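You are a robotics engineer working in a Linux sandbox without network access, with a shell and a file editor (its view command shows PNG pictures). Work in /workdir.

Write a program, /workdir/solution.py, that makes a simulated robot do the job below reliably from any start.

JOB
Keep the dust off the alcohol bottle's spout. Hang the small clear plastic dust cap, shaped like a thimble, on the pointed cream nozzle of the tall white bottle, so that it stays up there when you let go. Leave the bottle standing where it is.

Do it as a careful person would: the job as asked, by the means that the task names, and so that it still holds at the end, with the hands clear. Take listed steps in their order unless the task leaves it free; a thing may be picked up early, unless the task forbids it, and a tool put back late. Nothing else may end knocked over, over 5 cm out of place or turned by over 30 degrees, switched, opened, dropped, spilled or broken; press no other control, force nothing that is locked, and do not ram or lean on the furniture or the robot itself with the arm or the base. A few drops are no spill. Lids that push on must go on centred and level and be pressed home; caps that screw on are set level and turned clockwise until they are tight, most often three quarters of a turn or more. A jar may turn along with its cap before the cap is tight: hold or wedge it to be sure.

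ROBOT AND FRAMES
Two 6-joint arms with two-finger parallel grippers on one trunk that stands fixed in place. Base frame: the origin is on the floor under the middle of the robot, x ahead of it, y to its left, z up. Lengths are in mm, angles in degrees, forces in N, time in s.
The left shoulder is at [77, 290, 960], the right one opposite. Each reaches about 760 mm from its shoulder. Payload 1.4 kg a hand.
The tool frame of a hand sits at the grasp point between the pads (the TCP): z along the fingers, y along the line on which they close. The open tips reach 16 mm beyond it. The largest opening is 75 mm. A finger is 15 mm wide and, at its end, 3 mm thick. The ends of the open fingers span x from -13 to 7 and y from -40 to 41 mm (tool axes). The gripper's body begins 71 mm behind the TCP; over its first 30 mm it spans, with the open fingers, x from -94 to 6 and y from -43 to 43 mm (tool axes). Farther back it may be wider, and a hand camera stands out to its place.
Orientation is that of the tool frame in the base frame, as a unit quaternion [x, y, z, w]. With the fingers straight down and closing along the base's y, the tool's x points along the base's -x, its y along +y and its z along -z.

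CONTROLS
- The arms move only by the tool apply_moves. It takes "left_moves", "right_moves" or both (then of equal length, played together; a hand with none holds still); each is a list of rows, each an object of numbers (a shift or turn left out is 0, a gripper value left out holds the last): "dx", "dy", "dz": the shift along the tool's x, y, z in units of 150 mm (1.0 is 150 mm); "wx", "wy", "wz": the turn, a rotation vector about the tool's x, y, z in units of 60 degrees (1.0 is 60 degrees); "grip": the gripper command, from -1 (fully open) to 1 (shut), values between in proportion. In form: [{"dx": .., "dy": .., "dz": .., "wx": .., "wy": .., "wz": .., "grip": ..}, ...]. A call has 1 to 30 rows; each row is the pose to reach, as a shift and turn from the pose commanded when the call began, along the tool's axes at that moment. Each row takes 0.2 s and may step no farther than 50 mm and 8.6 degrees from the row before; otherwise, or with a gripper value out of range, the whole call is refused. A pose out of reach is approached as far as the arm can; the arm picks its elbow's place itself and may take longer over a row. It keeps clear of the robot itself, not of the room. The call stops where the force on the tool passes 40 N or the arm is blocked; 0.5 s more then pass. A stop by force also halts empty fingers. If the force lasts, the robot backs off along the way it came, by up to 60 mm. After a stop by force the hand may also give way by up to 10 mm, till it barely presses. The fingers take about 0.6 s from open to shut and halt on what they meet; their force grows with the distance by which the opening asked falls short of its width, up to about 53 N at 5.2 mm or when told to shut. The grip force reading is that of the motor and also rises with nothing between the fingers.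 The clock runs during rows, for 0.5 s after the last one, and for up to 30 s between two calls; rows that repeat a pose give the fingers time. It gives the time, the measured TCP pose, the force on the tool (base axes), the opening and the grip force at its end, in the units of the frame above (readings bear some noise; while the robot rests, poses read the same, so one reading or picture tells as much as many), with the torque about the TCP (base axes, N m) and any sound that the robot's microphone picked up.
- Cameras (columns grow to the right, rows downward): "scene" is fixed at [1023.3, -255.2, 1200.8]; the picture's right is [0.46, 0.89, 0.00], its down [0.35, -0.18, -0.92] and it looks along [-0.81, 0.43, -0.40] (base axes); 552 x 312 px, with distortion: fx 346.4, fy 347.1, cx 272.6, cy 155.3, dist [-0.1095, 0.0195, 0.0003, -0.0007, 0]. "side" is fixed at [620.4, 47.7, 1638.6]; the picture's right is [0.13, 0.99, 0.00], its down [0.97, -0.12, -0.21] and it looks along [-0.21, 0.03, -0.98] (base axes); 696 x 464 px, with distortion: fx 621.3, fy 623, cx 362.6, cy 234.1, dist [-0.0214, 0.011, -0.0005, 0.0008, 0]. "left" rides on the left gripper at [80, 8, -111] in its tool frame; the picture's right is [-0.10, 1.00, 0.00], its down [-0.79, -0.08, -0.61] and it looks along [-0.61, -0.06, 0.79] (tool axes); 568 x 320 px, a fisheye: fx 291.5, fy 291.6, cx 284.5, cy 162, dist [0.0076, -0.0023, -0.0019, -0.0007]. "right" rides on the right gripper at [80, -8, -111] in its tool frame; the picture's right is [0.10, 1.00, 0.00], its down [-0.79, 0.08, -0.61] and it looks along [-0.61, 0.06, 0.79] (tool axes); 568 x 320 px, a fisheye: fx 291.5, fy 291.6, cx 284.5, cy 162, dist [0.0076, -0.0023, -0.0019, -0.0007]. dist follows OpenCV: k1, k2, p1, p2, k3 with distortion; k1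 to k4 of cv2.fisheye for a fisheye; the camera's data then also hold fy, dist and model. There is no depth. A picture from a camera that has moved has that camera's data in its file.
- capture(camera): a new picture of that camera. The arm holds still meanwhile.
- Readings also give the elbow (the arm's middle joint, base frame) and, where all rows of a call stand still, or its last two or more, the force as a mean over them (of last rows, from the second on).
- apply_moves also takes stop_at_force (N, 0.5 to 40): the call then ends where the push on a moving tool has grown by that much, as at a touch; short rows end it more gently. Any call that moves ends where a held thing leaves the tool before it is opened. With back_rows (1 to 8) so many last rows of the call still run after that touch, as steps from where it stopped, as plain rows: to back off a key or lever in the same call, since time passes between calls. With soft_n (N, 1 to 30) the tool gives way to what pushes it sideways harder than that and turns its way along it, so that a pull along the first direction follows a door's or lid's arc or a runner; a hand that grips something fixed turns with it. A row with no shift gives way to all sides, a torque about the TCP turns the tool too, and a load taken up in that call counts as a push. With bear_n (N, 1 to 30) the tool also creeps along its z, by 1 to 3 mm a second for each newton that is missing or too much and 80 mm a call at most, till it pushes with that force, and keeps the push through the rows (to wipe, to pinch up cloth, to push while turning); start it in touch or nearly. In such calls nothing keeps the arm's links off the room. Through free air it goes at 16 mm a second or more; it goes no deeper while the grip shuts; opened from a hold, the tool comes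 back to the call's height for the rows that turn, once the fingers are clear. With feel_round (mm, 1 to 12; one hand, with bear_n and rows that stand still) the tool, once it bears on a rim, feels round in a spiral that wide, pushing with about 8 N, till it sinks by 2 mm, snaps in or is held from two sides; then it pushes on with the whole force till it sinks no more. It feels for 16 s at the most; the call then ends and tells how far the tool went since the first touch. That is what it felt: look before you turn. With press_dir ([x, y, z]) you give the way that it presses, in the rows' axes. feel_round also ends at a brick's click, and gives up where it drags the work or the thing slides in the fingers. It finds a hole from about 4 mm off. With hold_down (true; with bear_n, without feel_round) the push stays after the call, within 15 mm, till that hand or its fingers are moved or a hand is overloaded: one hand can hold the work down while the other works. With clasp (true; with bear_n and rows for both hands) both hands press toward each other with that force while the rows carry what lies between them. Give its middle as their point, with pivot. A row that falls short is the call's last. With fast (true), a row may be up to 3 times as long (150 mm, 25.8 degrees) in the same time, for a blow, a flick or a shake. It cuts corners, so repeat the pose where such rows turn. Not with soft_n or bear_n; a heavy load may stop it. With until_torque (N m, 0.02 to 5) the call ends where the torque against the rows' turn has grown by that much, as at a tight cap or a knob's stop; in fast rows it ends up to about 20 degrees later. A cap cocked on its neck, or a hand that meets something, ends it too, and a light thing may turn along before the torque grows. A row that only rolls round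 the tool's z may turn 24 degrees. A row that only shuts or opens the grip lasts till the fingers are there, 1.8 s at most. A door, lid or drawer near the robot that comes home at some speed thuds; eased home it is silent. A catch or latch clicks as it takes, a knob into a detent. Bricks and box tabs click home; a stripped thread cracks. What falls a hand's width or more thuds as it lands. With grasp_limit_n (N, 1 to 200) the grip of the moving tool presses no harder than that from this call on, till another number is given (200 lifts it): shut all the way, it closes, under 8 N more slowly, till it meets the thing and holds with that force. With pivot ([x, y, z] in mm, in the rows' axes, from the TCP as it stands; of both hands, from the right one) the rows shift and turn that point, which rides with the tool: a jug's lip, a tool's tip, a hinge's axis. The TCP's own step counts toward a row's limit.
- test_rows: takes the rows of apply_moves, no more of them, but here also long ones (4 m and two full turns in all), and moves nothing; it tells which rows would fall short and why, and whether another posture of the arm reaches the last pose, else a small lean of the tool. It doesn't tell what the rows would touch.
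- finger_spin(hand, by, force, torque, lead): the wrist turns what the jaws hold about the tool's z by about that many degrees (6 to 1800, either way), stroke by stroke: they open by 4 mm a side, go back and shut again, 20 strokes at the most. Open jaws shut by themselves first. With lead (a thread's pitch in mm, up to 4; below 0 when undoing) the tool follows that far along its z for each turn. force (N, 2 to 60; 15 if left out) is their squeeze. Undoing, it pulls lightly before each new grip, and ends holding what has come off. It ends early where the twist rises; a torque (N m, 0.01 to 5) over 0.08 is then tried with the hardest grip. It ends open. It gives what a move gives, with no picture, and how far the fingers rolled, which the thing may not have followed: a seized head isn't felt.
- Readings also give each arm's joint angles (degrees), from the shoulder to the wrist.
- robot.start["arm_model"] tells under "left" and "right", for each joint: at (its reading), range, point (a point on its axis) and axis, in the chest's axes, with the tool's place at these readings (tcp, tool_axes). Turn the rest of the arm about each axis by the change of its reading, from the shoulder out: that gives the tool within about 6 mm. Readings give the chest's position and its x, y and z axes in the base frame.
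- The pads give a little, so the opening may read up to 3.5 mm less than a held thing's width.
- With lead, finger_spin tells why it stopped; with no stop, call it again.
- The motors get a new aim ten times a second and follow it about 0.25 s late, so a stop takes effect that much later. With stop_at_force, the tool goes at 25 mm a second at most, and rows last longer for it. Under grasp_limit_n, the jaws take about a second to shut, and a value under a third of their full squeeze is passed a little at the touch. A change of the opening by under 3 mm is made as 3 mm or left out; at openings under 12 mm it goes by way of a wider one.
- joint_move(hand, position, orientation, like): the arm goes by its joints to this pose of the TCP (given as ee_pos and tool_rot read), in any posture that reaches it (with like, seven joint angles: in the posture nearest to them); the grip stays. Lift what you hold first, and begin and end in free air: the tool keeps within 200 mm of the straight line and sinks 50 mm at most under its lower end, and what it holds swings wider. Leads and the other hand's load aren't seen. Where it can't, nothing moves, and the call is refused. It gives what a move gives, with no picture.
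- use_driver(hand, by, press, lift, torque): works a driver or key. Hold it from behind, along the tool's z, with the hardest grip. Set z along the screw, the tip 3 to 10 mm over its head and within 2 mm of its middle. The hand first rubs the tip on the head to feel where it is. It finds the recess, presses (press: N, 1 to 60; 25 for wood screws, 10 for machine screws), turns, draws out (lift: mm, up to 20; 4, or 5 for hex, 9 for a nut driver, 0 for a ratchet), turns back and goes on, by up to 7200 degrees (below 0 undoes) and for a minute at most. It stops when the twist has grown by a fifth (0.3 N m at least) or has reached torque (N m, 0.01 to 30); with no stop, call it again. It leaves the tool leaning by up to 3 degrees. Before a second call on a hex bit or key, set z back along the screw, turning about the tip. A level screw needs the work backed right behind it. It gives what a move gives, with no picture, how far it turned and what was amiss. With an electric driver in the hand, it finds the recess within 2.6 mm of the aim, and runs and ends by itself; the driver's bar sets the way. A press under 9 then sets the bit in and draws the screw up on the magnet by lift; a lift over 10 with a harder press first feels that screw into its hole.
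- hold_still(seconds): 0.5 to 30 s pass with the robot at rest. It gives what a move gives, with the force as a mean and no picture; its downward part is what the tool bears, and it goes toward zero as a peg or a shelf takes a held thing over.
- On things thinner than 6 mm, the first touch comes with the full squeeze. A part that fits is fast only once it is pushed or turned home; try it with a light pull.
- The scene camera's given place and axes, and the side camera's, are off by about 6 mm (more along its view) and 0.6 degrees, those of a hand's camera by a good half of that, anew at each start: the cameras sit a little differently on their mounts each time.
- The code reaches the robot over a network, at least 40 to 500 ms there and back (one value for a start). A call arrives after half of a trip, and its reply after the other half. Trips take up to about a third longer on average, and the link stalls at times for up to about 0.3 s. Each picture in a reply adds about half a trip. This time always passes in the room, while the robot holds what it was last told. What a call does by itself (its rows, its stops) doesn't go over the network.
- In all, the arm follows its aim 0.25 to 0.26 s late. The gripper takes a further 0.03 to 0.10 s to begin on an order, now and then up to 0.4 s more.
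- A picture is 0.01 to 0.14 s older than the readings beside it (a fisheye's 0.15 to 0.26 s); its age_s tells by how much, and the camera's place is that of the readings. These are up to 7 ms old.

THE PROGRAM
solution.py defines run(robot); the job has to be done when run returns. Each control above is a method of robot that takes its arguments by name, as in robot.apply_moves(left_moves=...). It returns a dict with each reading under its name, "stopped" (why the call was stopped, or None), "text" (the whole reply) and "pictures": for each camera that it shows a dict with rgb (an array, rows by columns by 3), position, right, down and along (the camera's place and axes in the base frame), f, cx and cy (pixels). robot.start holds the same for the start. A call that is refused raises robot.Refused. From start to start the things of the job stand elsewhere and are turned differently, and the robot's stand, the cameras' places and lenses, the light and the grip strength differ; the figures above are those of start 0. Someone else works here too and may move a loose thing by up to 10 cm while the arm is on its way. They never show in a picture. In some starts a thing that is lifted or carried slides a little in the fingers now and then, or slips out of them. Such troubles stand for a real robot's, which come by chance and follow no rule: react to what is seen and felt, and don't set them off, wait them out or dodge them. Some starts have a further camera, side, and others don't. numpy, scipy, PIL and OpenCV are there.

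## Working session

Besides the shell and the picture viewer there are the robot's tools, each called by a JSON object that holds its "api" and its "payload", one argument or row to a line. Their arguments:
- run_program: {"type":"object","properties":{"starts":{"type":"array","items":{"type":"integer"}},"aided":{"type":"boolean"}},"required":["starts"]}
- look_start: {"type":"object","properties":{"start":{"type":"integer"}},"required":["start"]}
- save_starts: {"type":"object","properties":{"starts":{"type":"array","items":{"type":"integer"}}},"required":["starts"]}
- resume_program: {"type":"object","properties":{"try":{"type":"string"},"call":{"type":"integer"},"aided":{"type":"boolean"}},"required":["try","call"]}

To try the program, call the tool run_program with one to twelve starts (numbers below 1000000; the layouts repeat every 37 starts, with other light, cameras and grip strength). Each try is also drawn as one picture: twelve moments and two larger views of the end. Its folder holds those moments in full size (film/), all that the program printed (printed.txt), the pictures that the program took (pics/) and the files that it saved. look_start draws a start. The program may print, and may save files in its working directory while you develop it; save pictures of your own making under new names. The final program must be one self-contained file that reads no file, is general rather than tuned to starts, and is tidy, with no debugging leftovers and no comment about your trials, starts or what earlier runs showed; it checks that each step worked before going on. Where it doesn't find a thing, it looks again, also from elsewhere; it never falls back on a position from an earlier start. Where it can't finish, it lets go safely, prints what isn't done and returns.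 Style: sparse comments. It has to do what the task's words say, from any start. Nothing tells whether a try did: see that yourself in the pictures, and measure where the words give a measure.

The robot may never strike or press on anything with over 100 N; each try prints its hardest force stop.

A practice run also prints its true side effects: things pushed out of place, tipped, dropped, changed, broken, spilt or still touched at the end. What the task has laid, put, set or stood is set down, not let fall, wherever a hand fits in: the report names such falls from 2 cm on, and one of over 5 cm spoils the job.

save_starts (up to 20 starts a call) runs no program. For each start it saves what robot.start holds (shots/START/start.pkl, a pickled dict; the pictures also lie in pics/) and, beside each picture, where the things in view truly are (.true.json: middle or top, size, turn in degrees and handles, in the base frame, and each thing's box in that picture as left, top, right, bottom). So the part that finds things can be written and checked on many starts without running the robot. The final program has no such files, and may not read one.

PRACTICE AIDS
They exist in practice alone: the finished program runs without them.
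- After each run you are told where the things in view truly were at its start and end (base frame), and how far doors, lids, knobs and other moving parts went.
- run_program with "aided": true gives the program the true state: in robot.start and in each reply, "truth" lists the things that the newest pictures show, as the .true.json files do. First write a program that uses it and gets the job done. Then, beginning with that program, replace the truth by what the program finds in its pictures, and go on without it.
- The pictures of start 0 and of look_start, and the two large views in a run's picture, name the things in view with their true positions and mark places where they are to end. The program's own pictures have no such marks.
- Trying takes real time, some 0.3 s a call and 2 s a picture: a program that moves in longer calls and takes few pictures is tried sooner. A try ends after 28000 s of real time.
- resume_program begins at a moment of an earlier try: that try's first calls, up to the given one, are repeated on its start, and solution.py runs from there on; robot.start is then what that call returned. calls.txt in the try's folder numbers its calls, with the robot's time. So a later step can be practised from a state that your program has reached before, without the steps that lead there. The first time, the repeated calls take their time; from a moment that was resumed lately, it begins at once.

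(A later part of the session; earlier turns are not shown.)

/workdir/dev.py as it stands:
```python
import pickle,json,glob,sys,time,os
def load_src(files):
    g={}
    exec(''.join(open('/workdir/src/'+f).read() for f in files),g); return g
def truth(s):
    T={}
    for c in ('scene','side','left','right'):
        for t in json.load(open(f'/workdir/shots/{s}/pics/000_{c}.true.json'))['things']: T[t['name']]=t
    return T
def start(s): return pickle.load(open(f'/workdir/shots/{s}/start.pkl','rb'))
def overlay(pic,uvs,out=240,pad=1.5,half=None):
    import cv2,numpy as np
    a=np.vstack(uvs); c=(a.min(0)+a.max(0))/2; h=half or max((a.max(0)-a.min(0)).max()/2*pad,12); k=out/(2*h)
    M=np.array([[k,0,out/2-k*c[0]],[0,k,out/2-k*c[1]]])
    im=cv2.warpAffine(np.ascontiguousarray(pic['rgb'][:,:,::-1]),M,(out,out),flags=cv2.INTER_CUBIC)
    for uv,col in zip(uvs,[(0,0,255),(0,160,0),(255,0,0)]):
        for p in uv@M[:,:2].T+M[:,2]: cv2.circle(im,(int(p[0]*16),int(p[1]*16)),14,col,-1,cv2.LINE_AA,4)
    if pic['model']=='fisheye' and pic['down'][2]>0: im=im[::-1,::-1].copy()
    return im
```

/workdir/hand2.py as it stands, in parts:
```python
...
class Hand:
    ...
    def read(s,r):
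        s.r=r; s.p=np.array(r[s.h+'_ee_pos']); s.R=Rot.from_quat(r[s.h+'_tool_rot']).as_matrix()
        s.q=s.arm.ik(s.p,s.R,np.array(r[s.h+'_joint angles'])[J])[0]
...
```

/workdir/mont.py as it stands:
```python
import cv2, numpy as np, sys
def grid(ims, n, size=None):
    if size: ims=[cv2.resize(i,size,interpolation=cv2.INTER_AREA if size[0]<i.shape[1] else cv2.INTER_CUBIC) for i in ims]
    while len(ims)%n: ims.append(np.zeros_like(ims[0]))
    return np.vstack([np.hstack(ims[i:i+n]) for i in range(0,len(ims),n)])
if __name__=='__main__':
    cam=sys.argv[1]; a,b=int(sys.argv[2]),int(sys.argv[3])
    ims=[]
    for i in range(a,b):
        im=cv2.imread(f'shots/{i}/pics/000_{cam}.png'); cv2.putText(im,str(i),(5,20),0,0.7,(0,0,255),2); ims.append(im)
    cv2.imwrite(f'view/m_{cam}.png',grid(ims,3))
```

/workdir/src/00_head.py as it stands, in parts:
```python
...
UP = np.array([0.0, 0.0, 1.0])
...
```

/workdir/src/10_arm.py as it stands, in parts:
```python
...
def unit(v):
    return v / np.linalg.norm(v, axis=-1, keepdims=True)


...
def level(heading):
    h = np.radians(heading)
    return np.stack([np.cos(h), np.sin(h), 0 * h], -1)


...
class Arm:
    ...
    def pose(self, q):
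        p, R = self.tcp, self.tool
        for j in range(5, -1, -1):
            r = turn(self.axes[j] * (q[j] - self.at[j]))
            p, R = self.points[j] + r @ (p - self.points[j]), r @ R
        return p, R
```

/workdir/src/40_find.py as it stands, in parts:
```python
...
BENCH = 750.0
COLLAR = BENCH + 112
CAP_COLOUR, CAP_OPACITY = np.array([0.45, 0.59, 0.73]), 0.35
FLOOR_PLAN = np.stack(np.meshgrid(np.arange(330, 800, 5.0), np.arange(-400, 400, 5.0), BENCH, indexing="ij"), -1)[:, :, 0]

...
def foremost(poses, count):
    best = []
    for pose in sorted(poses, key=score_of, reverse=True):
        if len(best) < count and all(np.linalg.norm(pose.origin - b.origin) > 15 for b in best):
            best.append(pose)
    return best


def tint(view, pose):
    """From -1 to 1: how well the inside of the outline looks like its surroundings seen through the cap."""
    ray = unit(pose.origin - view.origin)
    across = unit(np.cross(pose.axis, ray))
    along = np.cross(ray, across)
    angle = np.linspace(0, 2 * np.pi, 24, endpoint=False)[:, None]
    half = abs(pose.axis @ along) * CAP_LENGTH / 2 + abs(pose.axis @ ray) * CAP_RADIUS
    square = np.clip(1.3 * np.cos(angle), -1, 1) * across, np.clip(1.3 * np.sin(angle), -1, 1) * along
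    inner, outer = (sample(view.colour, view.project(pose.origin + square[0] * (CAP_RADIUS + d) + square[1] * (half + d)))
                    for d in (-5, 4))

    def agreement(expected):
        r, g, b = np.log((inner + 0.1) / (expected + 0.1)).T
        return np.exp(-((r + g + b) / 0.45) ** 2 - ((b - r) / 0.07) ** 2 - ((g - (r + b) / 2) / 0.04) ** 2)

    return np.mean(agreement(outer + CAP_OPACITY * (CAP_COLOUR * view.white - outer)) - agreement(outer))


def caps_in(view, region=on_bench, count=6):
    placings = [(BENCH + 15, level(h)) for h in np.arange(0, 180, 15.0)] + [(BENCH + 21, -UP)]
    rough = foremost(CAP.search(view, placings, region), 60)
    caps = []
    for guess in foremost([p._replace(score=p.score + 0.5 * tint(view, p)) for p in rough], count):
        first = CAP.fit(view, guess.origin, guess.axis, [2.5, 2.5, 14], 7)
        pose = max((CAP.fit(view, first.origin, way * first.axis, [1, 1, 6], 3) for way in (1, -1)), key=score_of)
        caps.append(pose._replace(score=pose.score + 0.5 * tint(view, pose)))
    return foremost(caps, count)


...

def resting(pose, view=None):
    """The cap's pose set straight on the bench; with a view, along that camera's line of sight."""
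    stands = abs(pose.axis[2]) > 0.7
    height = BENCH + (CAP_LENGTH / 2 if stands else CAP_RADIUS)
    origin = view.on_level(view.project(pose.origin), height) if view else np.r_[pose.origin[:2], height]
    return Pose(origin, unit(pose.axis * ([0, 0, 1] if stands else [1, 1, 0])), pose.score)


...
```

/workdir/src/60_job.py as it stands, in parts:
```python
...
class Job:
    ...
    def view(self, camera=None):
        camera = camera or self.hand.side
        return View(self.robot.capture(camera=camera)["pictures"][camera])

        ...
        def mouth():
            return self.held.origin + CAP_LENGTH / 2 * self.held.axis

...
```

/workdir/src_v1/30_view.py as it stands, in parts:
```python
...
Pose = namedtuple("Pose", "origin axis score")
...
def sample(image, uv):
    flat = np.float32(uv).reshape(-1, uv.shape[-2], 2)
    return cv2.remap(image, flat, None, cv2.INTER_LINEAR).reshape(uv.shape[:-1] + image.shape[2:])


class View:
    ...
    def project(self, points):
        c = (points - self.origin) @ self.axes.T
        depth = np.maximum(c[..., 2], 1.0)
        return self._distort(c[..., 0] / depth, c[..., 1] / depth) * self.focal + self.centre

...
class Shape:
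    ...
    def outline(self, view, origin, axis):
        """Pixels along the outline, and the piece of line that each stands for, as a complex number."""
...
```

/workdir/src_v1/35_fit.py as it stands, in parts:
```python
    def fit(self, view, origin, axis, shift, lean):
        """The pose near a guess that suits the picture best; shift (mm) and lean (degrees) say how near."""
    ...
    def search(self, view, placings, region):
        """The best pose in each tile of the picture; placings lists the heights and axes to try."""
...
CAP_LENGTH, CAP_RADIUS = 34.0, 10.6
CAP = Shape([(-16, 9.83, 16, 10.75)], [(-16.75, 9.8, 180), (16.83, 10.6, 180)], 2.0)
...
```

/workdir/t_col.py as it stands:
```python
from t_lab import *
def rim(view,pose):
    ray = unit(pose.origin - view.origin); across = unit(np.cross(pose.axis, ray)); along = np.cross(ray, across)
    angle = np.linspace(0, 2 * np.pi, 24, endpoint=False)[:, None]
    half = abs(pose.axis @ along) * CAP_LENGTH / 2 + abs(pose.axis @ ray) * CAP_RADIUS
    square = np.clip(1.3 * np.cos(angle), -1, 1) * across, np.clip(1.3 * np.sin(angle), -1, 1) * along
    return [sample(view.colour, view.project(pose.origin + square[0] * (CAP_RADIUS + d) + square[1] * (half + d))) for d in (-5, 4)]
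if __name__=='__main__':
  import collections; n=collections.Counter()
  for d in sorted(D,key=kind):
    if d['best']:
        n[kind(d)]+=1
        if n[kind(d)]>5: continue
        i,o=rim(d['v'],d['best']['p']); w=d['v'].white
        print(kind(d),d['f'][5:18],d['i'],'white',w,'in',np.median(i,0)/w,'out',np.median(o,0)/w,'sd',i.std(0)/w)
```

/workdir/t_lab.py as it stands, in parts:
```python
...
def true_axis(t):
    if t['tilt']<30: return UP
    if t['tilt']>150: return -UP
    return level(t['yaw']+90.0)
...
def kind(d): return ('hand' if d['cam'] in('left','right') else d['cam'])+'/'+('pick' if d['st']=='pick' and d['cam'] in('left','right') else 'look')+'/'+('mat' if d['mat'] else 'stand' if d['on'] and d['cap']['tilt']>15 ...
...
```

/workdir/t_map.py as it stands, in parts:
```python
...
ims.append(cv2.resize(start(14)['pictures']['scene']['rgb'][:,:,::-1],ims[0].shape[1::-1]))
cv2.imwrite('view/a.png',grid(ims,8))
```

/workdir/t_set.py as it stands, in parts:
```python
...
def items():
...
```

```bash
cd /workdir; export OMP_NUM_THREADS=1; cat > t_col2.py <<'E'
from t_col import *
from scipy.optimize import least_squares
rows=[]
for d in D:
    for c in d['P']:
        if c['pos'] is None: continue
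        i,o=rim(d['v'],c['p']); rows.append((kind(d),c['pos'],c['p'].score,i/d['v'].white,o/d['v'].white,c['p'].origin[2],d['f'][5:18],d['i']))
pickle.dump(rows,open('rows.pkl','wb'))
E
python t_col2.py; cat > t_col3.py <<'E'
import pickle,numpy as np,collections
np.set_printoptions(precision=3,suppress=True,linewidth=200)
rows=pickle.load(open('rows.pkl','rb'))
K=np.array([r[0] for r in rows]); Y=np.array([bool(r[1]) for r in rows]); S=np.array([r[2] for r in rows]); I=np.array([r[3] for r in rows]); O=np.array([r[4] for r in rows]); Z=np.array([r[5] for r in rows])
mat=np.array(['mat' in k for k in K])
def opp(x):
    r,g,b=np.moveaxis(np.log(x+0.1),-1,0); return np.stack([(r+g+b)/3,b-r,g-(r+b)/2],-1)
def through(o,T,S): return (T*o**2.2+S)**(1/2.2)
if __name__=='__main__':
    from scipy.optimize import least_squares
    mi,mo=np.median(I,1),np.median(O,1)
    w=np.where(mat,2,1)[Y][:,None]*np.array([1/0.08,1/0.03,1/0.012])
    f=least_squares(lambda x:((opp(mi[Y])-opp(through(mo[Y],x[:3],x[3:])))*w).ravel(),[.45,.5,.55,.13,.14,.16],loss='soft_l1'); print(f.x)
    f2=least_squares(lambda x:((opp(mi[Y])-opp(through(mo[Y],x[0],x[1:])))*w).ravel(),[.45,.13,.14,.16],loss='soft_l1'); print(f2.x,f.cost,f2.cost)
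    for k in sorted(set(K[Y])):
        m=Y&(K==k); r=opp(mi[m])-opp(through(mo[m],f.x[:3],f.x[3:])); s=opp(mi[m])-opp(mo[m]); rp=(opp(I[m])-opp(through(O[m],f.x[:3],f.x[3:])))
        print(k,m.sum(),'res',np.median(r,0),r.std(0),'step',np.median(s,0),s.std(0),'pp',1.48*np.median(abs(rp-np.median(rp,(0,1))),(0,1)))
E
python t_col3.py
```

```text
[0.435 0.481 0.527 0.127 0.15  0.179]
[0.408 0.139 0.194 0.262] 173.27605326157118 189.60605514936907
hand/look/lie 23 res [-0.004  0.009  0.001] [0.017 0.008 0.002] step [-0.152  0.107  0.001] [0.016 0.008 0.002] pp [0.099 0.033 0.005]
hand/look/mat 13 res [0.007 0.029 0.005] [0.048 0.062 0.019] step [ 0.096 -0.418 -0.174] [0.083 0.15  0.049] pp [0.103 0.108 0.03 ]
hand/pick/lie 25 res [-0.043 -0.022 -0.001] [0.025 0.02  0.004] step [-0.193  0.077 -0.   ] [0.025 0.019 0.004] pp [0.27  0.04  0.004]
hand/pick/mat 6 res [-0.048 -0.036 -0.008] [0.033 0.039 0.021] step [ 0.047 -0.442 -0.183] [0.056 0.068 0.031] pp [0.115 0.096 0.022]
hand/pick/stand 15 res [0.01  0.001 0.002] [0.011 0.014 0.003] step [-0.164  0.096  0.003] [0.011 0.013 0.003] pp [0.036 0.024 0.004]
scene/look/lie 23 res [-0.018  0.009 -0.001] [0.03  0.01  0.002] step [-0.202  0.101 -0.   ] [0.024 0.009 0.002] pp [0.067 0.024 0.004]
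scene/look/mat 4 res [ 0.04  -0.041 -0.004] [0.067 0.051 0.022] step [ 0.123 -0.456 -0.178] [0.063 0.034 0.012] pp [0.141 0.116 0.03 ]
side/look/lie 24 res [ 0.023  0.006 -0.   ] [0.031 0.016 0.002] step [-0.144  0.103 -0.   ] [0.024 0.016 0.002] pp [0.039 0.013 0.003]
side/look/mat 5 res [ 0.07  -0.006 -0.004] [0.034 0.046 0.014] step [ 0.26  -0.483 -0.199] [0.042 0.064 0.03 ] pp [0.09  0.054 0.013]
side/look/stand 9 res [ 0.045 -0.022 -0.001] [0.058 0.019 0.006] step [-0.102  0.076 -0.001] [0.073 0.019 0.006] pp [0.087 0.025 0.004]
```

```bash
cd /workdir; export OMP_NUM_THREADS=1; cat > t_col4.py <<'E'
from t_col3 import *
from scipy import ndimage
T,Sg=np.array([0.435,0.48,0.525]),np.array([0.127,0.15,0.179])
def tint(n,tol,rel,k0=1):
    i,o=(ndimage.median_filter(x,(1,n,1),mode='wrap') for x in (I,O))
    step=opp(i)-opp(o); exp=opp(through(o,T,Sg))-opp(o)
    sig=np.array(tol)+rel*abs(exp)
    a=np.exp(-np.sum(((step-exp)/sig)**2,-1)); b=np.exp(-np.sum((step/sig)**2,-1))
    return (a-k0*b).mean(1)
hand=np.array([k.startswith('hand') for k in K])
for n in (1,5,7,11,23):
  for tol,rel in (([.15,.06,.015],.25),([.12,.045,.012],.25),([.2,.05,.015],.3),([.15,.04,.01],.35)):
    t=tint(n,tol,rel); out=f'{n} {tol} {rel}'
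    for name,m in (('hand',hand),('fix',~hand)):
        out+=f' | {name} white {np.sort(t[Y&m&~mat])[:3].round(2)} mat {np.sort(t[Y&m&mat])[:3].round(2)} neg {np.sort(t[~Y&m&(S>0.55)])[::-1][:4].round(2)}'
    print(out)
E
python t_col4.py
```

```text
1 [0.15, 0.06, 0.015] 0.25 | hand white [0.2  0.21 0.21] mat [-0.1   0.26  0.35] neg [0.59 0.19 0.18 0.18] | fix white [-0.35  0.05  0.27] mat [0.29 0.36 0.48] neg [0.07 0.06 0.03 0.03]
1 [0.12, 0.045, 0.012] 0.25 | hand white [0.16 0.16 0.17] mat [-0.08  0.23  0.28] neg [0.6  0.14 0.13 0.12] | fix white [-0.37  0.05  0.28] mat [0.23 0.32 0.41] neg [0.04 0.04 0.03 0.02]
1 [0.2, 0.05, 0.015] 0.3 | hand white [0.27 0.27 0.29] mat [-0.11  0.29  0.41] neg [0.56 0.18 0.18 0.18] | fix white [-0.31  0.01  0.29] mat [0.38 0.4  0.56] neg [0.11 0.09 0.05 0.03]
1 [0.15, 0.04, 0.01] 0.35 | hand white [0.19 0.2  0.21] mat [-0.1   0.29  0.4 ] neg [0.56 0.15 0.15 0.14] | fix white [-0.32  0.02  0.28] mat [0.32 0.41 0.53] neg [0.07 0.07 0.04 0.04]
5 [0.15, 0.06, 0.015] 0.25 | hand white [0.26 0.26 0.26] mat [-0.14  0.33  0.35] neg [0.6  0.22 0.21 0.18] | fix white [-0.36  0.03  0.27] mat [0.3  0.31 0.49] neg [0.08 0.07 0.03 0.03]
5 [0.12, 0.045, 0.012] 0.25 | hand white [0.2 0.2 0.2] mat [-0.11  0.29  0.29] neg [0.62 0.15 0.14 0.13] | fix white [-0.38  0.03  0.28] mat [0.23 0.28 0.42] neg [0.04 0.04 0.01 0.01]
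5 [0.2, 0.05, 0.015] 0.3 | hand white [0.32 0.33 0.33] mat [-0.15  0.37  0.43] neg [0.55 0.22 0.21 0.2 ] | fix white [-0.31 -0.02  0.28] mat [0.33 0.41 0.56] neg [0.12 0.1  0.04 0.04]
5 [0.15, 0.04, 0.01] 0.35 | hand white [0.24 0.25 0.26] mat [-0.14  0.36  0.4 ] neg [0.57 0.15 0.15 0.15] | fix white [-0.33  0.01  0.28] mat [0.34 0.36 0.54] neg [0.07 0.07 0.03 0.03]
7 [0.15, 0.06, 0.015] 0.25 | hand white [0.2  0.22 0.24] mat [-0.2   0.34  0.46] neg [0.56 0.23 0.22 0.2 ] | fix white [-0.35  0.05  0.25] mat [0.33 0.37 0.49] neg [0.07 0.04 0.04 0.02]
7 [0.12, 0.045, 0.012] 0.25 | hand white [0.13 0.15 0.19] mat [-0.18  0.28  0.4 ] neg [0.57 0.17 0.16 0.14] | fix white [-0.37  0.04  0.28] mat [0.25 0.35 0.44] neg [0.04 0.02 0.02 0.01]
7 [0.2, 0.05, 0.015] 0.3 | hand white [0.27 0.28 0.32] mat [-0.21  0.42  0.49] neg [0.51 0.24 0.22 0.21] | fix white [-0.3  -0.01  0.29] mat [0.41 0.43 0.56] neg [0.11 0.07 0.05 0.04]
7 [0.15, 0.04, 0.01] 0.35 | hand white [0.18 0.18 0.24] mat [-0.2   0.4   0.48] neg [0.5  0.18 0.17 0.16] | fix white [-0.31  0.01  0.28] mat [0.37 0.43 0.54] neg [0.07 0.04 0.03 0.03]
11 [0.15, 0.06, 0.015] 0.25 | hand white [0.29 0.3  0.32] mat [-0.16  0.44  0.45] neg [0.63 0.25 0.22 0.22] | fix white [-0.32  0.06  0.27] mat [0.32 0.39 0.49] neg [0.06 0.02 0.02 0.02]
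11 [0.12, 0.045, 0.012] 0.25 | hand white [0.24 0.25 0.25] mat [-0.14  0.36  0.42] neg [0.66 0.18 0.17 0.16] | fix white [-0.35  0.05  0.29] mat [0.31 0.31 0.44] neg [0.03 0.01 0.01 0.  ]
11 [0.2, 0.05, 0.015] 0.3 | hand white [0.32 0.35 0.36] mat [-0.18  0.48  0.53] neg [0.57 0.23 0.22 0.19] | fix white [-0.27 -0.02  0.3 ] mat [0.36 0.48 0.58] neg [0.09 0.04 0.04 0.04]
11 [0.15, 0.04, 0.01] 0.35 | hand white [0.27 0.28 0.3 ] mat [-0.17  0.48  0.52] neg [0.59 0.16 0.16 0.16] | fix white [-0.29  0.01  0.28] mat [0.38 0.43 0.54] neg [0.05 0.04 0.04 0.02]
23 [0.15, 0.06, 0.015] 0.25 | hand white [0.43 0.44 0.46] mat [-0.17  0.46  0.5 ] neg [0.73 0.4  0.36 0.33] | fix white [-0.4   0.01  0.08] mat [0.4  0.48 0.61] neg [0.09 0.03 0.02 0.02]
23 [0.12, 0.045, 0.012] 0.25 | hand white [0.38 0.41 0.42] mat [-0.09  0.39  0.45] neg [0.79 0.42 0.24 0.24] | fix white [-0.43  0.    0.09] mat [0.3  0.38 0.49] neg [0.07 0.02 0.01 0.  ]
23 [0.2, 0.05, 0.015] 0.3 | hand white [0.35 0.35 0.36] mat [-0.2   0.56  0.57] neg [0.68 0.43 0.27 0.26] | fix white [-0.35 -0.05  0.17] mat [0.54 0.59 0.71] neg [0.09 0.06 0.04 0.03]
23 [0.15, 0.04, 0.01] 0.35 | hand white [0.29 0.31 0.34] mat [-0.16  0.54  0.6 ] neg [0.72 0.42 0.28 0.24] | fix white [-0.37 -0.01  0.13] mat [0.48 0.55 0.65] neg [0.09 0.05 0.03 0.03]
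```

```bash
cd /workdir; export OMP_NUM_THREADS=1; python - <<'E'
import re
s=open('src/40_find.py').read()
a=s.index("    def agreement(expected):"); b=s.index("def caps_in")
s=s[:a]+'''    inner, outer = (ndimage.median_filter(ring, (5, 1), mode="wrap") / view.white for ring in (inner, outer))
    through = (CAP_PASSES * outer ** 2.2 + CAP_SCATTERS) ** (1 / 2.2)
    seen, expected = (np.log((ring + 0.1) / (outer + 0.1)) @ OPPONENTS.T for ring in (inner, through))
    tolerance = [0.2, 0.05, 0.015] + 0.3 * np.abs(expected)
    with_cap, without = (np.exp(-np.sum((miss / tolerance) ** 2, -1)) for miss in (seen - expected, seen))
    return np.mean(with_cap - without)


'''+s[b:]
s=s.replace("CAP_COLOUR, CAP_OPACITY = np.array([0.45, 0.59, 0.73]), 0.35\n","CAP_PASSES, CAP_SCATTERS = np.array([0.435, 0.48, 0.525]), np.array([0.127, 0.15, 0.179])  # of red, green, blue\nOPPONENTS = np.array([[1 / 3, 1 / 3, 1 / 3], [-1, 0, 1], [-0.5, 1, -0.5]])\n")
s=s.replace("for d in (-5, 4))\n\n    inner","for d in (-5, 4))\n    inner")
open('src/40_find.py','w').write(s)
E
cat > t_col5.py <<'E'
from t_lab import *
from mont import grid
import collections
W=1.0; G=collections.defaultdict(lambda:([],[],[])); odd=[]
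for d in D:
    v=d['v']
    for c in d['P']: c['t']=tint(v,c['p']); c['s']=c['p'].score+W*c['t']
    neg=max([c for c in d['P'] if c['pos'] is False],key=lambda c:c['s'])
    G[kind(d)][1].append(neg['s'])
    if neg['s']>1.0: odd.append((d,neg,'neg'))
    if d['best']:
        b=d['best']; G[kind(d)][0].append(b['s'])
        r=sorted(d['rough'],key=lambda p:-(p[2]+W*tint(v,Pose(*p))))
        G[kind(d)][2].append(min(k for k,p in enumerate(r) if any(np.allclose(p[0],c['g'].origin) for c in d['P'] if c['pos'] is not False)))
        if b['s']<1.05: odd.append((d,b,'pos'))
    elif d['on']: odd.append((d,dict(p=Pose(np.array(d['cap']['centre']),true_axis(d['cap']),0),t=0),'miss'))
for k,(p,n,r) in sorted(G.items()): print(k,'pos',np.sort(p)[:5],'neg',np.sort(n)[::-1][:5],'rank',sorted(r)[-4:])
ims=[]
for d,c,w in odd:
    im=overlay(d['pic'],[CAP.outline(d['v'],c['p'].origin,c['p'].axis)[0][::3]],240,3); ims.append(im)
    cv2.putText(im,f"{w} {d['f'][5:8]}/{d['f'][14:17]}:{d['i']} {c['p'].score:.2f} {c['t']:.2f}",(2,14),0,0.45,(0,0,255),1)
cv2.imwrite('view/a.png',grid(ims[:24],8))
E
python t_col5.py
```

```text
hand/look/lie pos [1.4  1.41 1.43 1.43 1.45] neg [0.9  0.9  0.85 0.83 0.82] rank [0, 0, 0, 0]
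hand/look/mat pos [0.46 1.02 1.15 1.24 1.25] neg [0.84 0.84 0.84 0.83 0.81] rank [0, 0, 0, 0]
hand/look/none pos [] neg [1.52 1.12 1.09 1.07 1.07] rank []
hand/pick/lie pos [1.24 1.26 1.26 1.26 1.26] neg [0.91 0.89 0.88 0.87 0.85] rank [0, 0, 0, 0]
hand/pick/mat pos [1.17 1.21 1.23 1.26 1.39] neg [0.9  0.86 0.79 0.78 0.77] rank [0, 0, 0, 0]
hand/pick/stand pos [1.6  1.63 1.64 1.68 1.68] neg [1.04 1.03 0.95 0.95 0.85] rank [0, 0, 0, 0]
scene/look/lie pos [1.18 1.27 1.34 1.34 1.34] neg [0.99 0.88 0.87 0.85 0.82] rank [0, 0, 0, 0]
scene/look/mat pos [0.9  1.04 1.17 1.25] neg [0.84 0.76 0.74 0.73 0.71] rank [0, 0, 0, 0]
side/look/lie pos [0.58 1.53 1.56 1.58 1.58] neg [1.09 1.07 1.07 1.07 1.07] rank [0, 0, 0, 9]
side/look/mat pos [1.17 1.23 1.44 1.46 1.52] neg [1.07 1.07 0.99 0.96 0.92] rank [0, 0, 0, 0]
side/look/stand pos [0.81 0.99 1.   1.23 1.24] neg [1.09 1.07 1.06 1.06 1.04] rank [0, 0, 0, 1]
```

View /workdir/view/a.png

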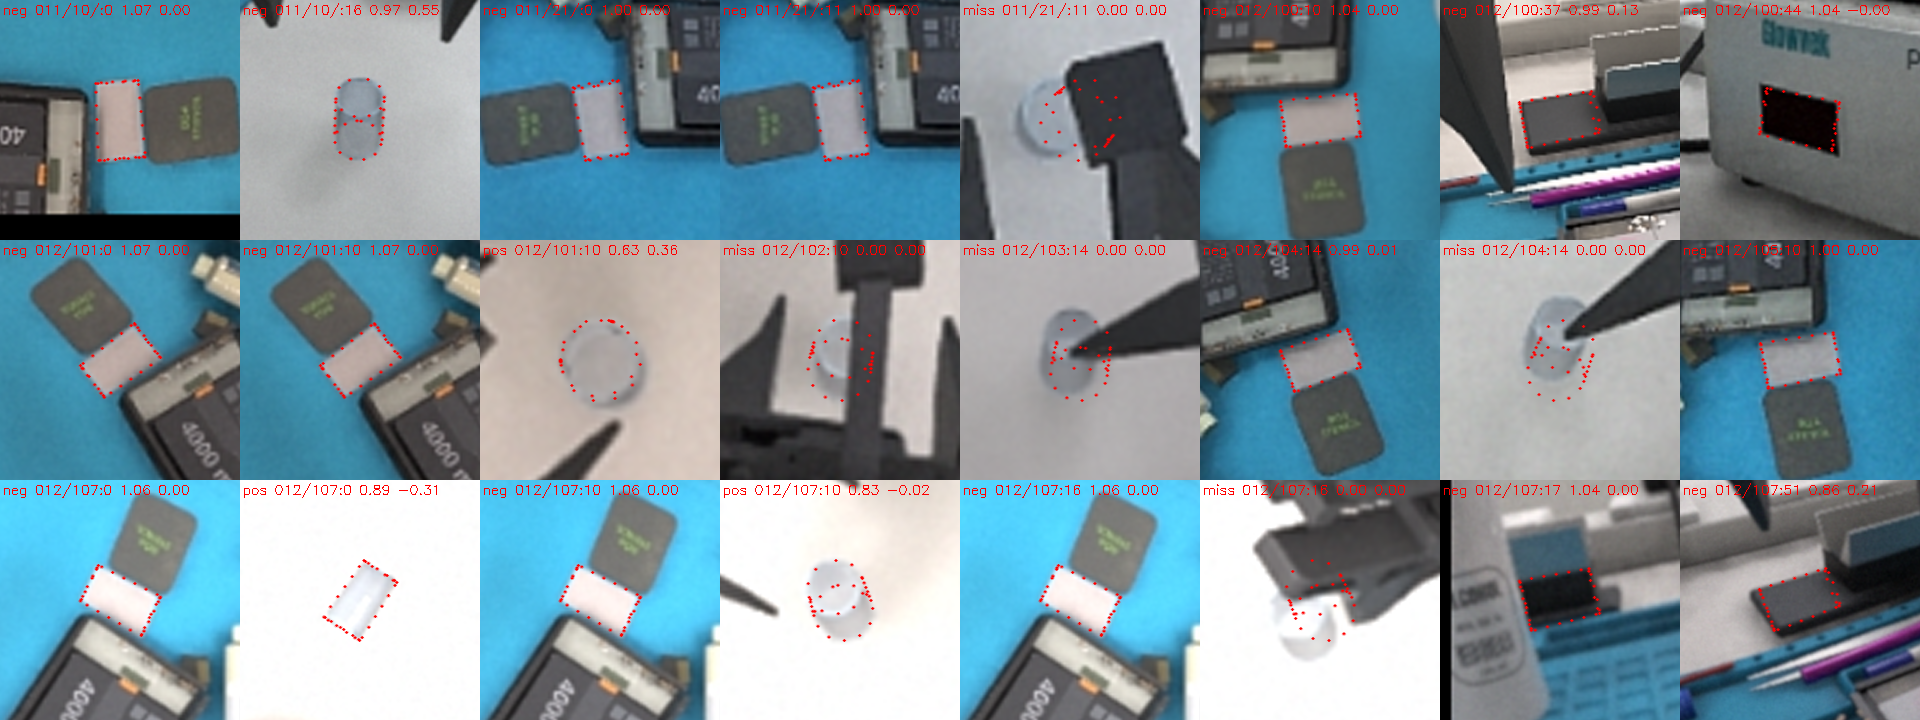

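```bash
cd /workdir; export OMP_NUM_THREADS=1; sed -i 's/return np.mean(with_cap - without)/return np.mean(with_cap * (1 - without))/' src/40_find.py; cat > t_way.py <<'E'
from t_lab import *
import collections
def ends(view,pose,mode=0):
    ray = unit(pose.origin - view.origin); across = unit(np.cross(pose.axis, ray)); along = np.cross(ray, across)
    along=along*np.sign(along@pose.axis); radial=unit(along-(along@pose.axis)*pose.axis)
    a,b=(g.reshape(-1,1) for g in np.meshgrid(np.arange(-5,6,1.25),np.arange(0,7,1.5)))
    col=[]
    for e in (-1,1):
        col.append(np.median(sample(view.colour,view.project(pose.origin+e*(17*pose.axis+b*radial)+a*across)),0)/view.white)
    ang=np.linspace(0,2*np.pi,24,endpoint=False)[:,None]
    half = abs(pose.axis @ along) * CAP_LENGTH / 2 + abs(pose.axis @ ray) * CAP_RADIUS
    outer=np.median(sample(view.colour,view.project(pose.origin+np.clip(1.3*np.cos(ang),-1,1)*across*(CAP_RADIUS+4)+np.clip(1.3*np.sin(ang),-1,1)*along*(half+4))),0)/view.white
    through=(CAP_PASSES*outer**2.2+CAP_SCATTERS)**(1/2.2)
    exp=np.log((through+.1)/(outer+.1))@OPPONENTS.T; diff=np.log((col[0]+.1)/(col[1]+.1))@OPPONENTS.T
    w=np.array([[.2,.05,.015],[1e3,.05,.015],[.1,.05,.015]][mode])+.3*abs(exp)
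    return (diff/w)@(exp/w)/np.sum((exp/w)**2), abs(pose.axis@ray)
if __name__=='__main__':
  G=collections.defaultdict(list)
  for d in D:
    if d['best']:
        b=d['best']; p=b['p']; s=np.sign(p.axis@true_axis(d['cap'])); p=p._replace(axis=p.axis*s)
        G[kind(d)].append([ends(d['v'],p,m)[0] for m in range(3)]+[p.axis@unit(p.origin-d['v'].origin),s*(b['p'].score-b['other'].score)])
  for k,a in sorted(G.items()):
    a=np.array(a); print(k,len(a),'min',a.min(0),'med',np.median(a,0),'max',a.max(0))
    if k in('hand/look/mat','hand/pick/mat'): print(a[np.argsort(a[:,3])].T)
E
python t_way.py
```

```text
hand/look/lie 23 min [0.49 0.18 0.71 0.47 0.05] med [0.66 0.45 0.87 0.6  0.08] max [0.83 0.62 1.09 0.68 0.1 ]
hand/look/mat 13 min [-0.15 -0.14 -0.17 -0.85 -0.03] med [0.15 0.16 0.14 0.53 0.03] max [0.94 0.91 1.02 0.82 0.12]
[[ 0.26  0.01  0.15 -0.15 -0.03  0.94  0.21  0.04  0.1   0.25  0.02  0.21  0.24]
 [ 0.26  0.01  0.16 -0.14 -0.06  0.91  0.23  0.06  0.13  0.27  0.04  0.24  0.29]
 [ 0.26  0.01  0.14 -0.17  0.02  1.02  0.14  0.02  0.05  0.2  -0.    0.15  0.17]
 [-0.85 -0.43 -0.06  0.03  0.04  0.05  0.53  0.6   0.62  0.68  0.75  0.76  0.82]
 [ 0.12  0.03  0.01  0.03  0.04  0.01  0.04 -0.    0.01  0.02  0.03 -0.03  0.06]]
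hand/pick/lie 25 min [-0.7  -0.48 -0.9  -0.86 -0.07] med [0.68 0.48 0.91 0.91 0.03] max [0.83 0.71 1.04 0.92 0.13]
hand/pick/mat 6 min [ 0.1   0.12  0.07 -0.93 -0.07] med [ 0.34  0.37  0.27  0.87 -0.01] max [0.49 0.49 0.49 0.89 0.05]
[[ 0.49  0.31  0.1   0.28  0.45  0.36]
 [ 0.49  0.35  0.12  0.33  0.46  0.39]
 [ 0.49  0.24  0.07  0.19  0.43  0.29]
 [-0.93  0.85  0.87  0.88  0.88  0.89]
 [ 0.05 -0.02 -0.02  0.04 -0.07  0.  ]]
hand/pick/stand 15 min [0.2  0.12 0.17 0.36 0.06] med [0.36 0.28 0.39 0.47 0.11] max [0.46 0.46 0.52 0.55 0.15]
scene/look/lie 23 min [ 0.14  0.14  0.1  -0.86 -0.03] med [ 0.45  0.5   0.45 -0.68  0.02] max [0.58 0.59 0.63 0.53 0.04]
scene/look/mat 4 min [-0.28 -0.28 -0.27 -0.88  0.02] med [ 0.12  0.12  0.13 -0.44  0.04] max [0.18 0.19 0.15 0.01 0.05]
side/look/lie 24 min [-0.32 -0.54 -0.08 -0.02 -0.02] med [ 0.09 -0.15  0.26  0.01  0.03] max [0.5  0.5  0.75 0.23 0.05]
side/look/mat 5 min [-0.22 -0.19 -0.26 -0.   -0.01] med [-0.07 -0.07 -0.09  0.01  0.01] max [0.05 0.09 0.01 0.06 0.02]
side/look/stand 9 min [-0.02 -0.03 -0.03  0.93  0.01] med [0.16 0.19 0.1  1.   0.02] max [0.45 0.47 0.43 1.   0.09]
```

```bash
cd /workdir; export OMP_NUM_THREADS=1; cat > t_way2.py <<'E'
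from t_way import *
from mont import grid
ims=[]
for d in D:
    if d['best'] and d['cam'] in('left','right'):
        b=d['best']; p=b['p']; s=np.sign(p.axis@true_axis(d['cap'])); p=p._replace(axis=p.axis*s); c=ends(d['v'],p)[0]; m=s*(b['p'].score-b['other'].score)
        if c<0.12 or m<0 or p.axis@(p.origin-d['v'].origin)<0:
            print(d['f'],d['i'],d['cap'],p.axis,round(c,2),round(m,2))
            im=overlay(d['pic'],[CAP.outline(d['v'],p.origin,p.axis)[0][::300],d['v'].project(p.origin+np.outer([-25,25],p.axis))[:1]],240,half=45); ims.append(im)
            cv2.putText(im,f"{d['f'][14:17]}:{d['i']} {c:.2f} {m:.2f}",(2,14),0,0.45,(0,0,255),1)
cv2.imwrite('view/a.png',grid(ims[:16],8))
E
python t_way2.py | cut -c1-220
```

```text
runs/012_start103/log.pkl 5 {'name': 'clear dust cap', 'centre': [537.0, -70.0, 761.0], 'size': [22.0, 22.0, 34.0], 'yaw': -90.0, 'tilt': 89, 'foot_top_z': [749.0, 772.0]} [1.   0.04 0.  ] 0.51 -0.0
runs/012_start104/log.pkl 5 {'name': 'clear dust cap', 'centre': [537.0, -70.0, 761.0], 'size': [22.0, 22.0, 34.0], 'yaw': -90.0, 'tilt': 89, 'foot_top_z': [749.0, 772.0]} [1.   0.03 0.05] 0.83 -0.01
runs/012_start110/log.pkl 11 {'name': 'clear dust cap', 'centre': [572.0, -105.0, 761.0], 'size': [22.0, 22.0, 34.0], 'yaw': 168.0, 'tilt': 88, 'foot_top_z': [747.0, 774.0]} [-0.21 -0.98 -0.01] -0.43 -0.07
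runs/012_start110/log.pkl 13 {'name': 'clear dust cap', 'centre': [572.0, -105.0, 761.0], 'size': [22.0, 22.0, 34.0], 'yaw': 168.0, 'tilt': 88, 'foot_top_z': [747.0, 774.0]} [-0.17 -0.98 -0.07] -0.7 -0.07
runs/015_start302/log.pkl 14 {'name': 'clear dust cap', 'centre': [527.0, 71.0, 764.0], 'size': [22.0, 22.0, 34.0], 'yaw': -49.0, 'tilt': 89, 'foot_top_z': [752.0, 775.0]} [0.7  0.7  0.16] -0.03 0.04
runs/015_start302/log.pkl 18 {'name': 'clear dust cap', 'centre': [527.0, 71.0, 764.0], 'size': [22.0, 22.0, 34.0], 'yaw': -49.0, 'tilt': 89, 'foot_top_z': [752.0, 775.0]} [0.78 0.61 0.13] 0.31 -0.02
runs/015_start302/log.pkl 28 {'name': 'clear dust cap', 'centre': [527.0, 71.0, 764.0], 'size': [22.0, 22.0, 34.0], 'yaw': -49.0, 'tilt': 89, 'foot_top_z': [752.0, 775.0]} [0.77 0.63 0.12] 0.21 -0.03
runs/015_start303/log.pkl 14 {'name': 'clear dust cap', 'centre': [493.0, 45.0, 764.0], 'size': [22.0, 22.0, 34.0], 'yaw': 7.0, 'tilt': 88, 'foot_top_z': [752.0, 776.0]} [-0.35  0.9   0.26] -0.15 0.03
runs/015_start303/log.pkl 15 {'name': 'clear dust cap', 'centre': [493.0, 45.0, 764.0], 'size': [22.0, 22.0, 34.0], 'yaw': 7.0, 'tilt': 88, 'foot_top_z': [752.0, 776.0]} [-0.12  0.99  0.02] 0.01 0.03
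runs/015_start303/log.pkl 19 {'name': 'clear dust cap', 'centre': [493.0, 45.0, 764.0], 'size': [22.0, 22.0, 34.0], 'yaw': 7.0, 'tilt': 88, 'foot_top_z': [752.0, 776.0]} [-0.17  0.98  0.08] 0.45 -0.07
runs/015_start303/log.pkl 22 {'name': 'clear dust cap', 'centre': [493.0, 45.0, 764.0], 'size': [22.0, 22.0, 34.0], 'yaw': 7.0, 'tilt': 88, 'foot_top_z': [752.0, 776.0]} [-0.13  0.99  0.04] 0.49 0.05
runs/015_start303/log.pkl 29 {'name': 'clear dust cap', 'centre': [493.0, 45.0, 764.0], 'size': [22.0, 22.0, 34.0], 'yaw': 7.0, 'tilt': 88, 'foot_top_z': [752.0, 776.0]} [-0.13  0.99  0.03] 0.26 0.12
runs/015_start304/log.pkl 14 {'name': 'clear dust cap', 'centre': [493.0, 72.0, 764.0], 'size': [22.0, 22.0, 34.0], 'yaw': -21.0, 'tilt': 88, 'foot_top_z': [748.0, 780.0]} [0.36 0.93 0.05] 0.04 -0.0
runs/015_start304/log.pkl 15 {'name': 'clear dust cap', 'centre': [493.0, 72.0, 764.0], 'size': [22.0, 22.0, 34.0], 'yaw': -21.0, 'tilt': 88, 'foot_top_z': [748.0, 780.0]} [0.3  0.95 0.07] 0.15 0.01
runs/015_start304/log.pkl 20 {'name': 'clear dust cap', 'centre': [493.0, 72.0, 764.0], 'size': [22.0, 22.0, 34.0], 'yaw': -21.0, 'tilt': 88, 'foot_top_z': [748.0, 780.0]} [0.39 0.92 0.07] 0.1 -0.02
runs/015_start304/log.pkl 36 {'name': 'clear dust cap', 'centre': [493.0, 72.0, 764.0], 'size': [22.0, 22.0, 34.0], 'yaw': -21.0, 'tilt': 88, 'foot_top_z': [748.0, 780.0]} [0.38 0.92 0.04] 0.02 0.03
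runs/015_start305/log.pkl 13 {'name': 'clear dust cap', 'centre': [526.0, 118.0, 764.0], 'size': [22.0, 22.0, 34.0], 'yaw': -70.0, 'tilt': 88, 'foot_top_z': [752.0, 776.0]} [0.91 0.41 0.09] 0.1 0.01
```

View /workdir/view/a.png

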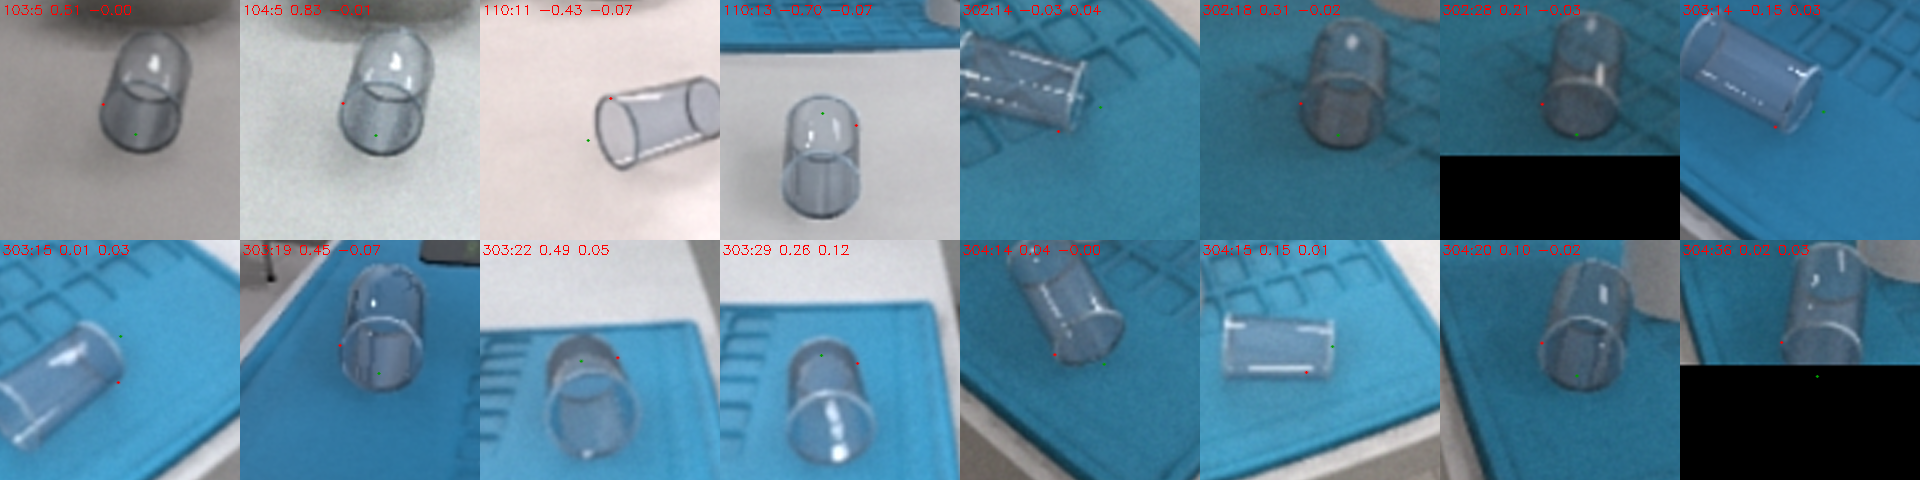

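```bash
cd /workdir; export OMP_NUM_THREADS=1; python - <<'E'
s=open('src/40_find.py').read()
a=s.index("def tint(view, pose):"); b=s.index("def resting")
s=s[:a]+'''def colour_step(colour, ground):
    return np.log((colour + 0.1) / (ground + 0.1)) @ OPPONENTS.T


def tint(view, pose):
    """From 0 to 1, how well the inside of the outline looks like its surroundings seen through the cap;
    and how much more plastic shows at the closed end than at the mouth."""
    ray = unit(pose.origin - view.origin)
    across = unit(np.cross(pose.axis, ray))
    along = np.cross(ray, across)
    angle = np.linspace(0, 2 * np.pi, 24, endpoint=False)[:, None]
    half = (pose.axis @ along) * CAP_LENGTH / 2 + abs(pose.axis @ ray) * CAP_RADIUS
    x, y = np.clip(1.3 * np.cos(angle), -1, 1) * across, np.clip(1.3 * np.sin(angle), -1, 1) * along
    rings = (view.project(pose.origin + x * (CAP_RADIUS + d) + y * (half + d)) for d in (-5, 4))
    inner, outer = (ndimage.median_filter(sample(view.colour, uv) / view.white, (5, 1), mode="wrap") for uv in rings)
    seen = colour_step(inner, outer)
    expected = colour_step((CAP_PASSES * outer ** 2.2 + CAP_SCATTERS) ** (1 / 2.2), outer)
    tolerance = [0.2, 0.05, 0.015] + 0.3 * np.abs(expected)
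    with_cap, without = (np.exp(-np.sum((miss / tolerance) ** 2, -1)) for miss in (seen - expected, seen))
    wall, ends = np.median(expected / tolerance, 0), colour_step(inner[18], inner[6]) / np.median(tolerance, 0)
    return np.mean(with_cap * (1 - without)), abs(pose.axis @ ray) * (ends @ wall) / (wall @ wall + 0.1)


def caps_in(view, region=on_bench, count=6):
    """The likeliest places of the cap; their scores add up outline and tint."""
    placings = [(BENCH + 15, level(h)) for h in np.arange(0, 180, 15.0)] + [(BENCH + 21, -UP)]
    rough = foremost(CAP.search(view, placings, region), 100)
    caps = []
    for guess in foremost([p._replace(score=p.score + tint(view, p)[0]) for p in rough], count):
        first = CAP.fit(view, guess.origin, guess.axis, [2.5, 2.5, 14], 7)
        pose = max((CAP.fit(view, first.origin, way * first.axis, [1, 1, 6], 3) for way in (1, -1)),
                   key=lambda pose: pose.score + 0.18 * tint(view, pose)[1])
        caps.append(pose._replace(score=pose.score + tint(view, pose)[0]))
    return foremost(caps, count)


def cap_near(view, place, radius):
    """The cap in a close view: its outline must fit well, and the bench must show through it."""
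    caps = caps_in(view, lambda p: np.linalg.norm(p - place, axis=-1) < radius, 4)
    return next((cap for cap in caps if cap.score > 0.95 and tint(view, cap)[0] > 0.26), None)


'''+s[b:]
open('src/40_find.py','w').write(s)
E
cat > t_way3.py <<'E'
from t_lab import *
import collections
G=collections.defaultdict(list)
for d in D:
    v=d['v']; neg=max([(tint(v,c['p'])[0],c['p'].score) for c in d['P'] if c['pos'] is False and c['p'].score+tint(v,c['p'])[0]>0.95]+[(0,0)])
    if neg[0]>0.15: print('neg',kind(d),d['f'],d['i'],np.array(neg))
    if d['best']:
        b=d['best']; p,o=b['p'],b['other']
        if p.axis@true_axis(d['cap'])<0: p,o=o,p
        G[kind(d)].append([tint(v,p)[0],tint(v,p)[0]+p.score,p.score-o.score+0.18*(tint(v,p)[1]-tint(v,o)[1])])
for k,a in sorted(G.items()):
    a=np.sort(np.array(a),0); print(k,len(a),'tint',a[:4,0],'sum',a[:4,1],'way',a[:7,2])
E
python t_way3.py
```

```text
neg hand/look/none runs/011_start10/log.pkl 16 [0.62 0.97]
neg hand/look/none runs/012_start100/log.pkl 37 [0.18 0.99]
neg hand/look/none runs/012_start101/log.pkl 42 [0.19 0.78]
neg hand/look/none runs/012_start104/log.pkl 42 [0.16 0.84]
neg hand/look/none runs/012_start104/log.pkl 48 [0.26 0.76]
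neg hand/look/none runs/012_start106/log.pkl 41 [0.17 0.85]
neg hand/look/lie runs/012_start107/log.pkl 3 [0.26 0.7 ]
neg hand/look/none runs/012_start107/log.pkl 45 [0.16 0.81]
neg hand/look/none runs/012_start107/log.pkl 51 [0.24 0.86]
neg hand/look/none runs/012_start108/log.pkl 26 [0.19 0.86]
neg hand/look/none runs/012_start111/log.pkl 34 [0.15 0.83]
hand/look/lie 23 tint [0.56 0.57 0.59 0.59] sum [1.47 1.5  1.5  1.5 ] way [0.11 0.14 0.14 0.14 0.14 0.14 0.17]
hand/look/mat 13 tint [0.   0.37 0.45 0.55] sum [0.61 1.02 1.15 1.24] way [0.01 0.02 0.02 0.03 0.03 0.04 0.04]
hand/pick/lie 25 tint [0.36 0.36 0.36 0.37] sum [1.26 1.27 1.29 1.3 ] way [-0.27 -0.17  0.14  0.16  0.18  0.18  0.18]
hand/pick/mat 6 tint [0.44 0.5  0.51 0.58] sum [1.18 1.18 1.23 1.27] way [0.01 0.01 0.08 0.13 0.14 0.21]
hand/pick/stand 15 tint [0.61 0.64 0.67 0.68] sum [1.65 1.67 1.68 1.71] way [0.12 0.12 0.14 0.14 0.15 0.15 0.16]
scene/look/lie 23 tint [0.53 0.61 0.61 0.63] sum [1.27 1.34 1.39 1.39] way [0.04 0.06 0.06 0.06 0.06 0.08 0.09]
scene/look/mat 4 tint [0.39 0.43 0.6  0.64] sum [0.96 1.06 1.18 1.25] way [0.02 0.04 0.07 0.09]
side/look/lie 24 tint [0.13 0.68 0.69 0.71] sum [1.02 1.55 1.57 1.6 ] way [-0.06  0.02  0.03  0.03  0.03  0.03  0.03]
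side/look/mat 5 tint [0.57 0.65 0.8  0.82] sum [1.16 1.23 1.44 1.46] way [-0.01  0.    0.01  0.02  0.03]
side/look/stand 9 tint [0.21 0.34 0.47 0.48] sum [1.04 1.05 1.1  1.33] way [-0.03  0.01  0.01  0.04  0.07  0.09  0.15]
```

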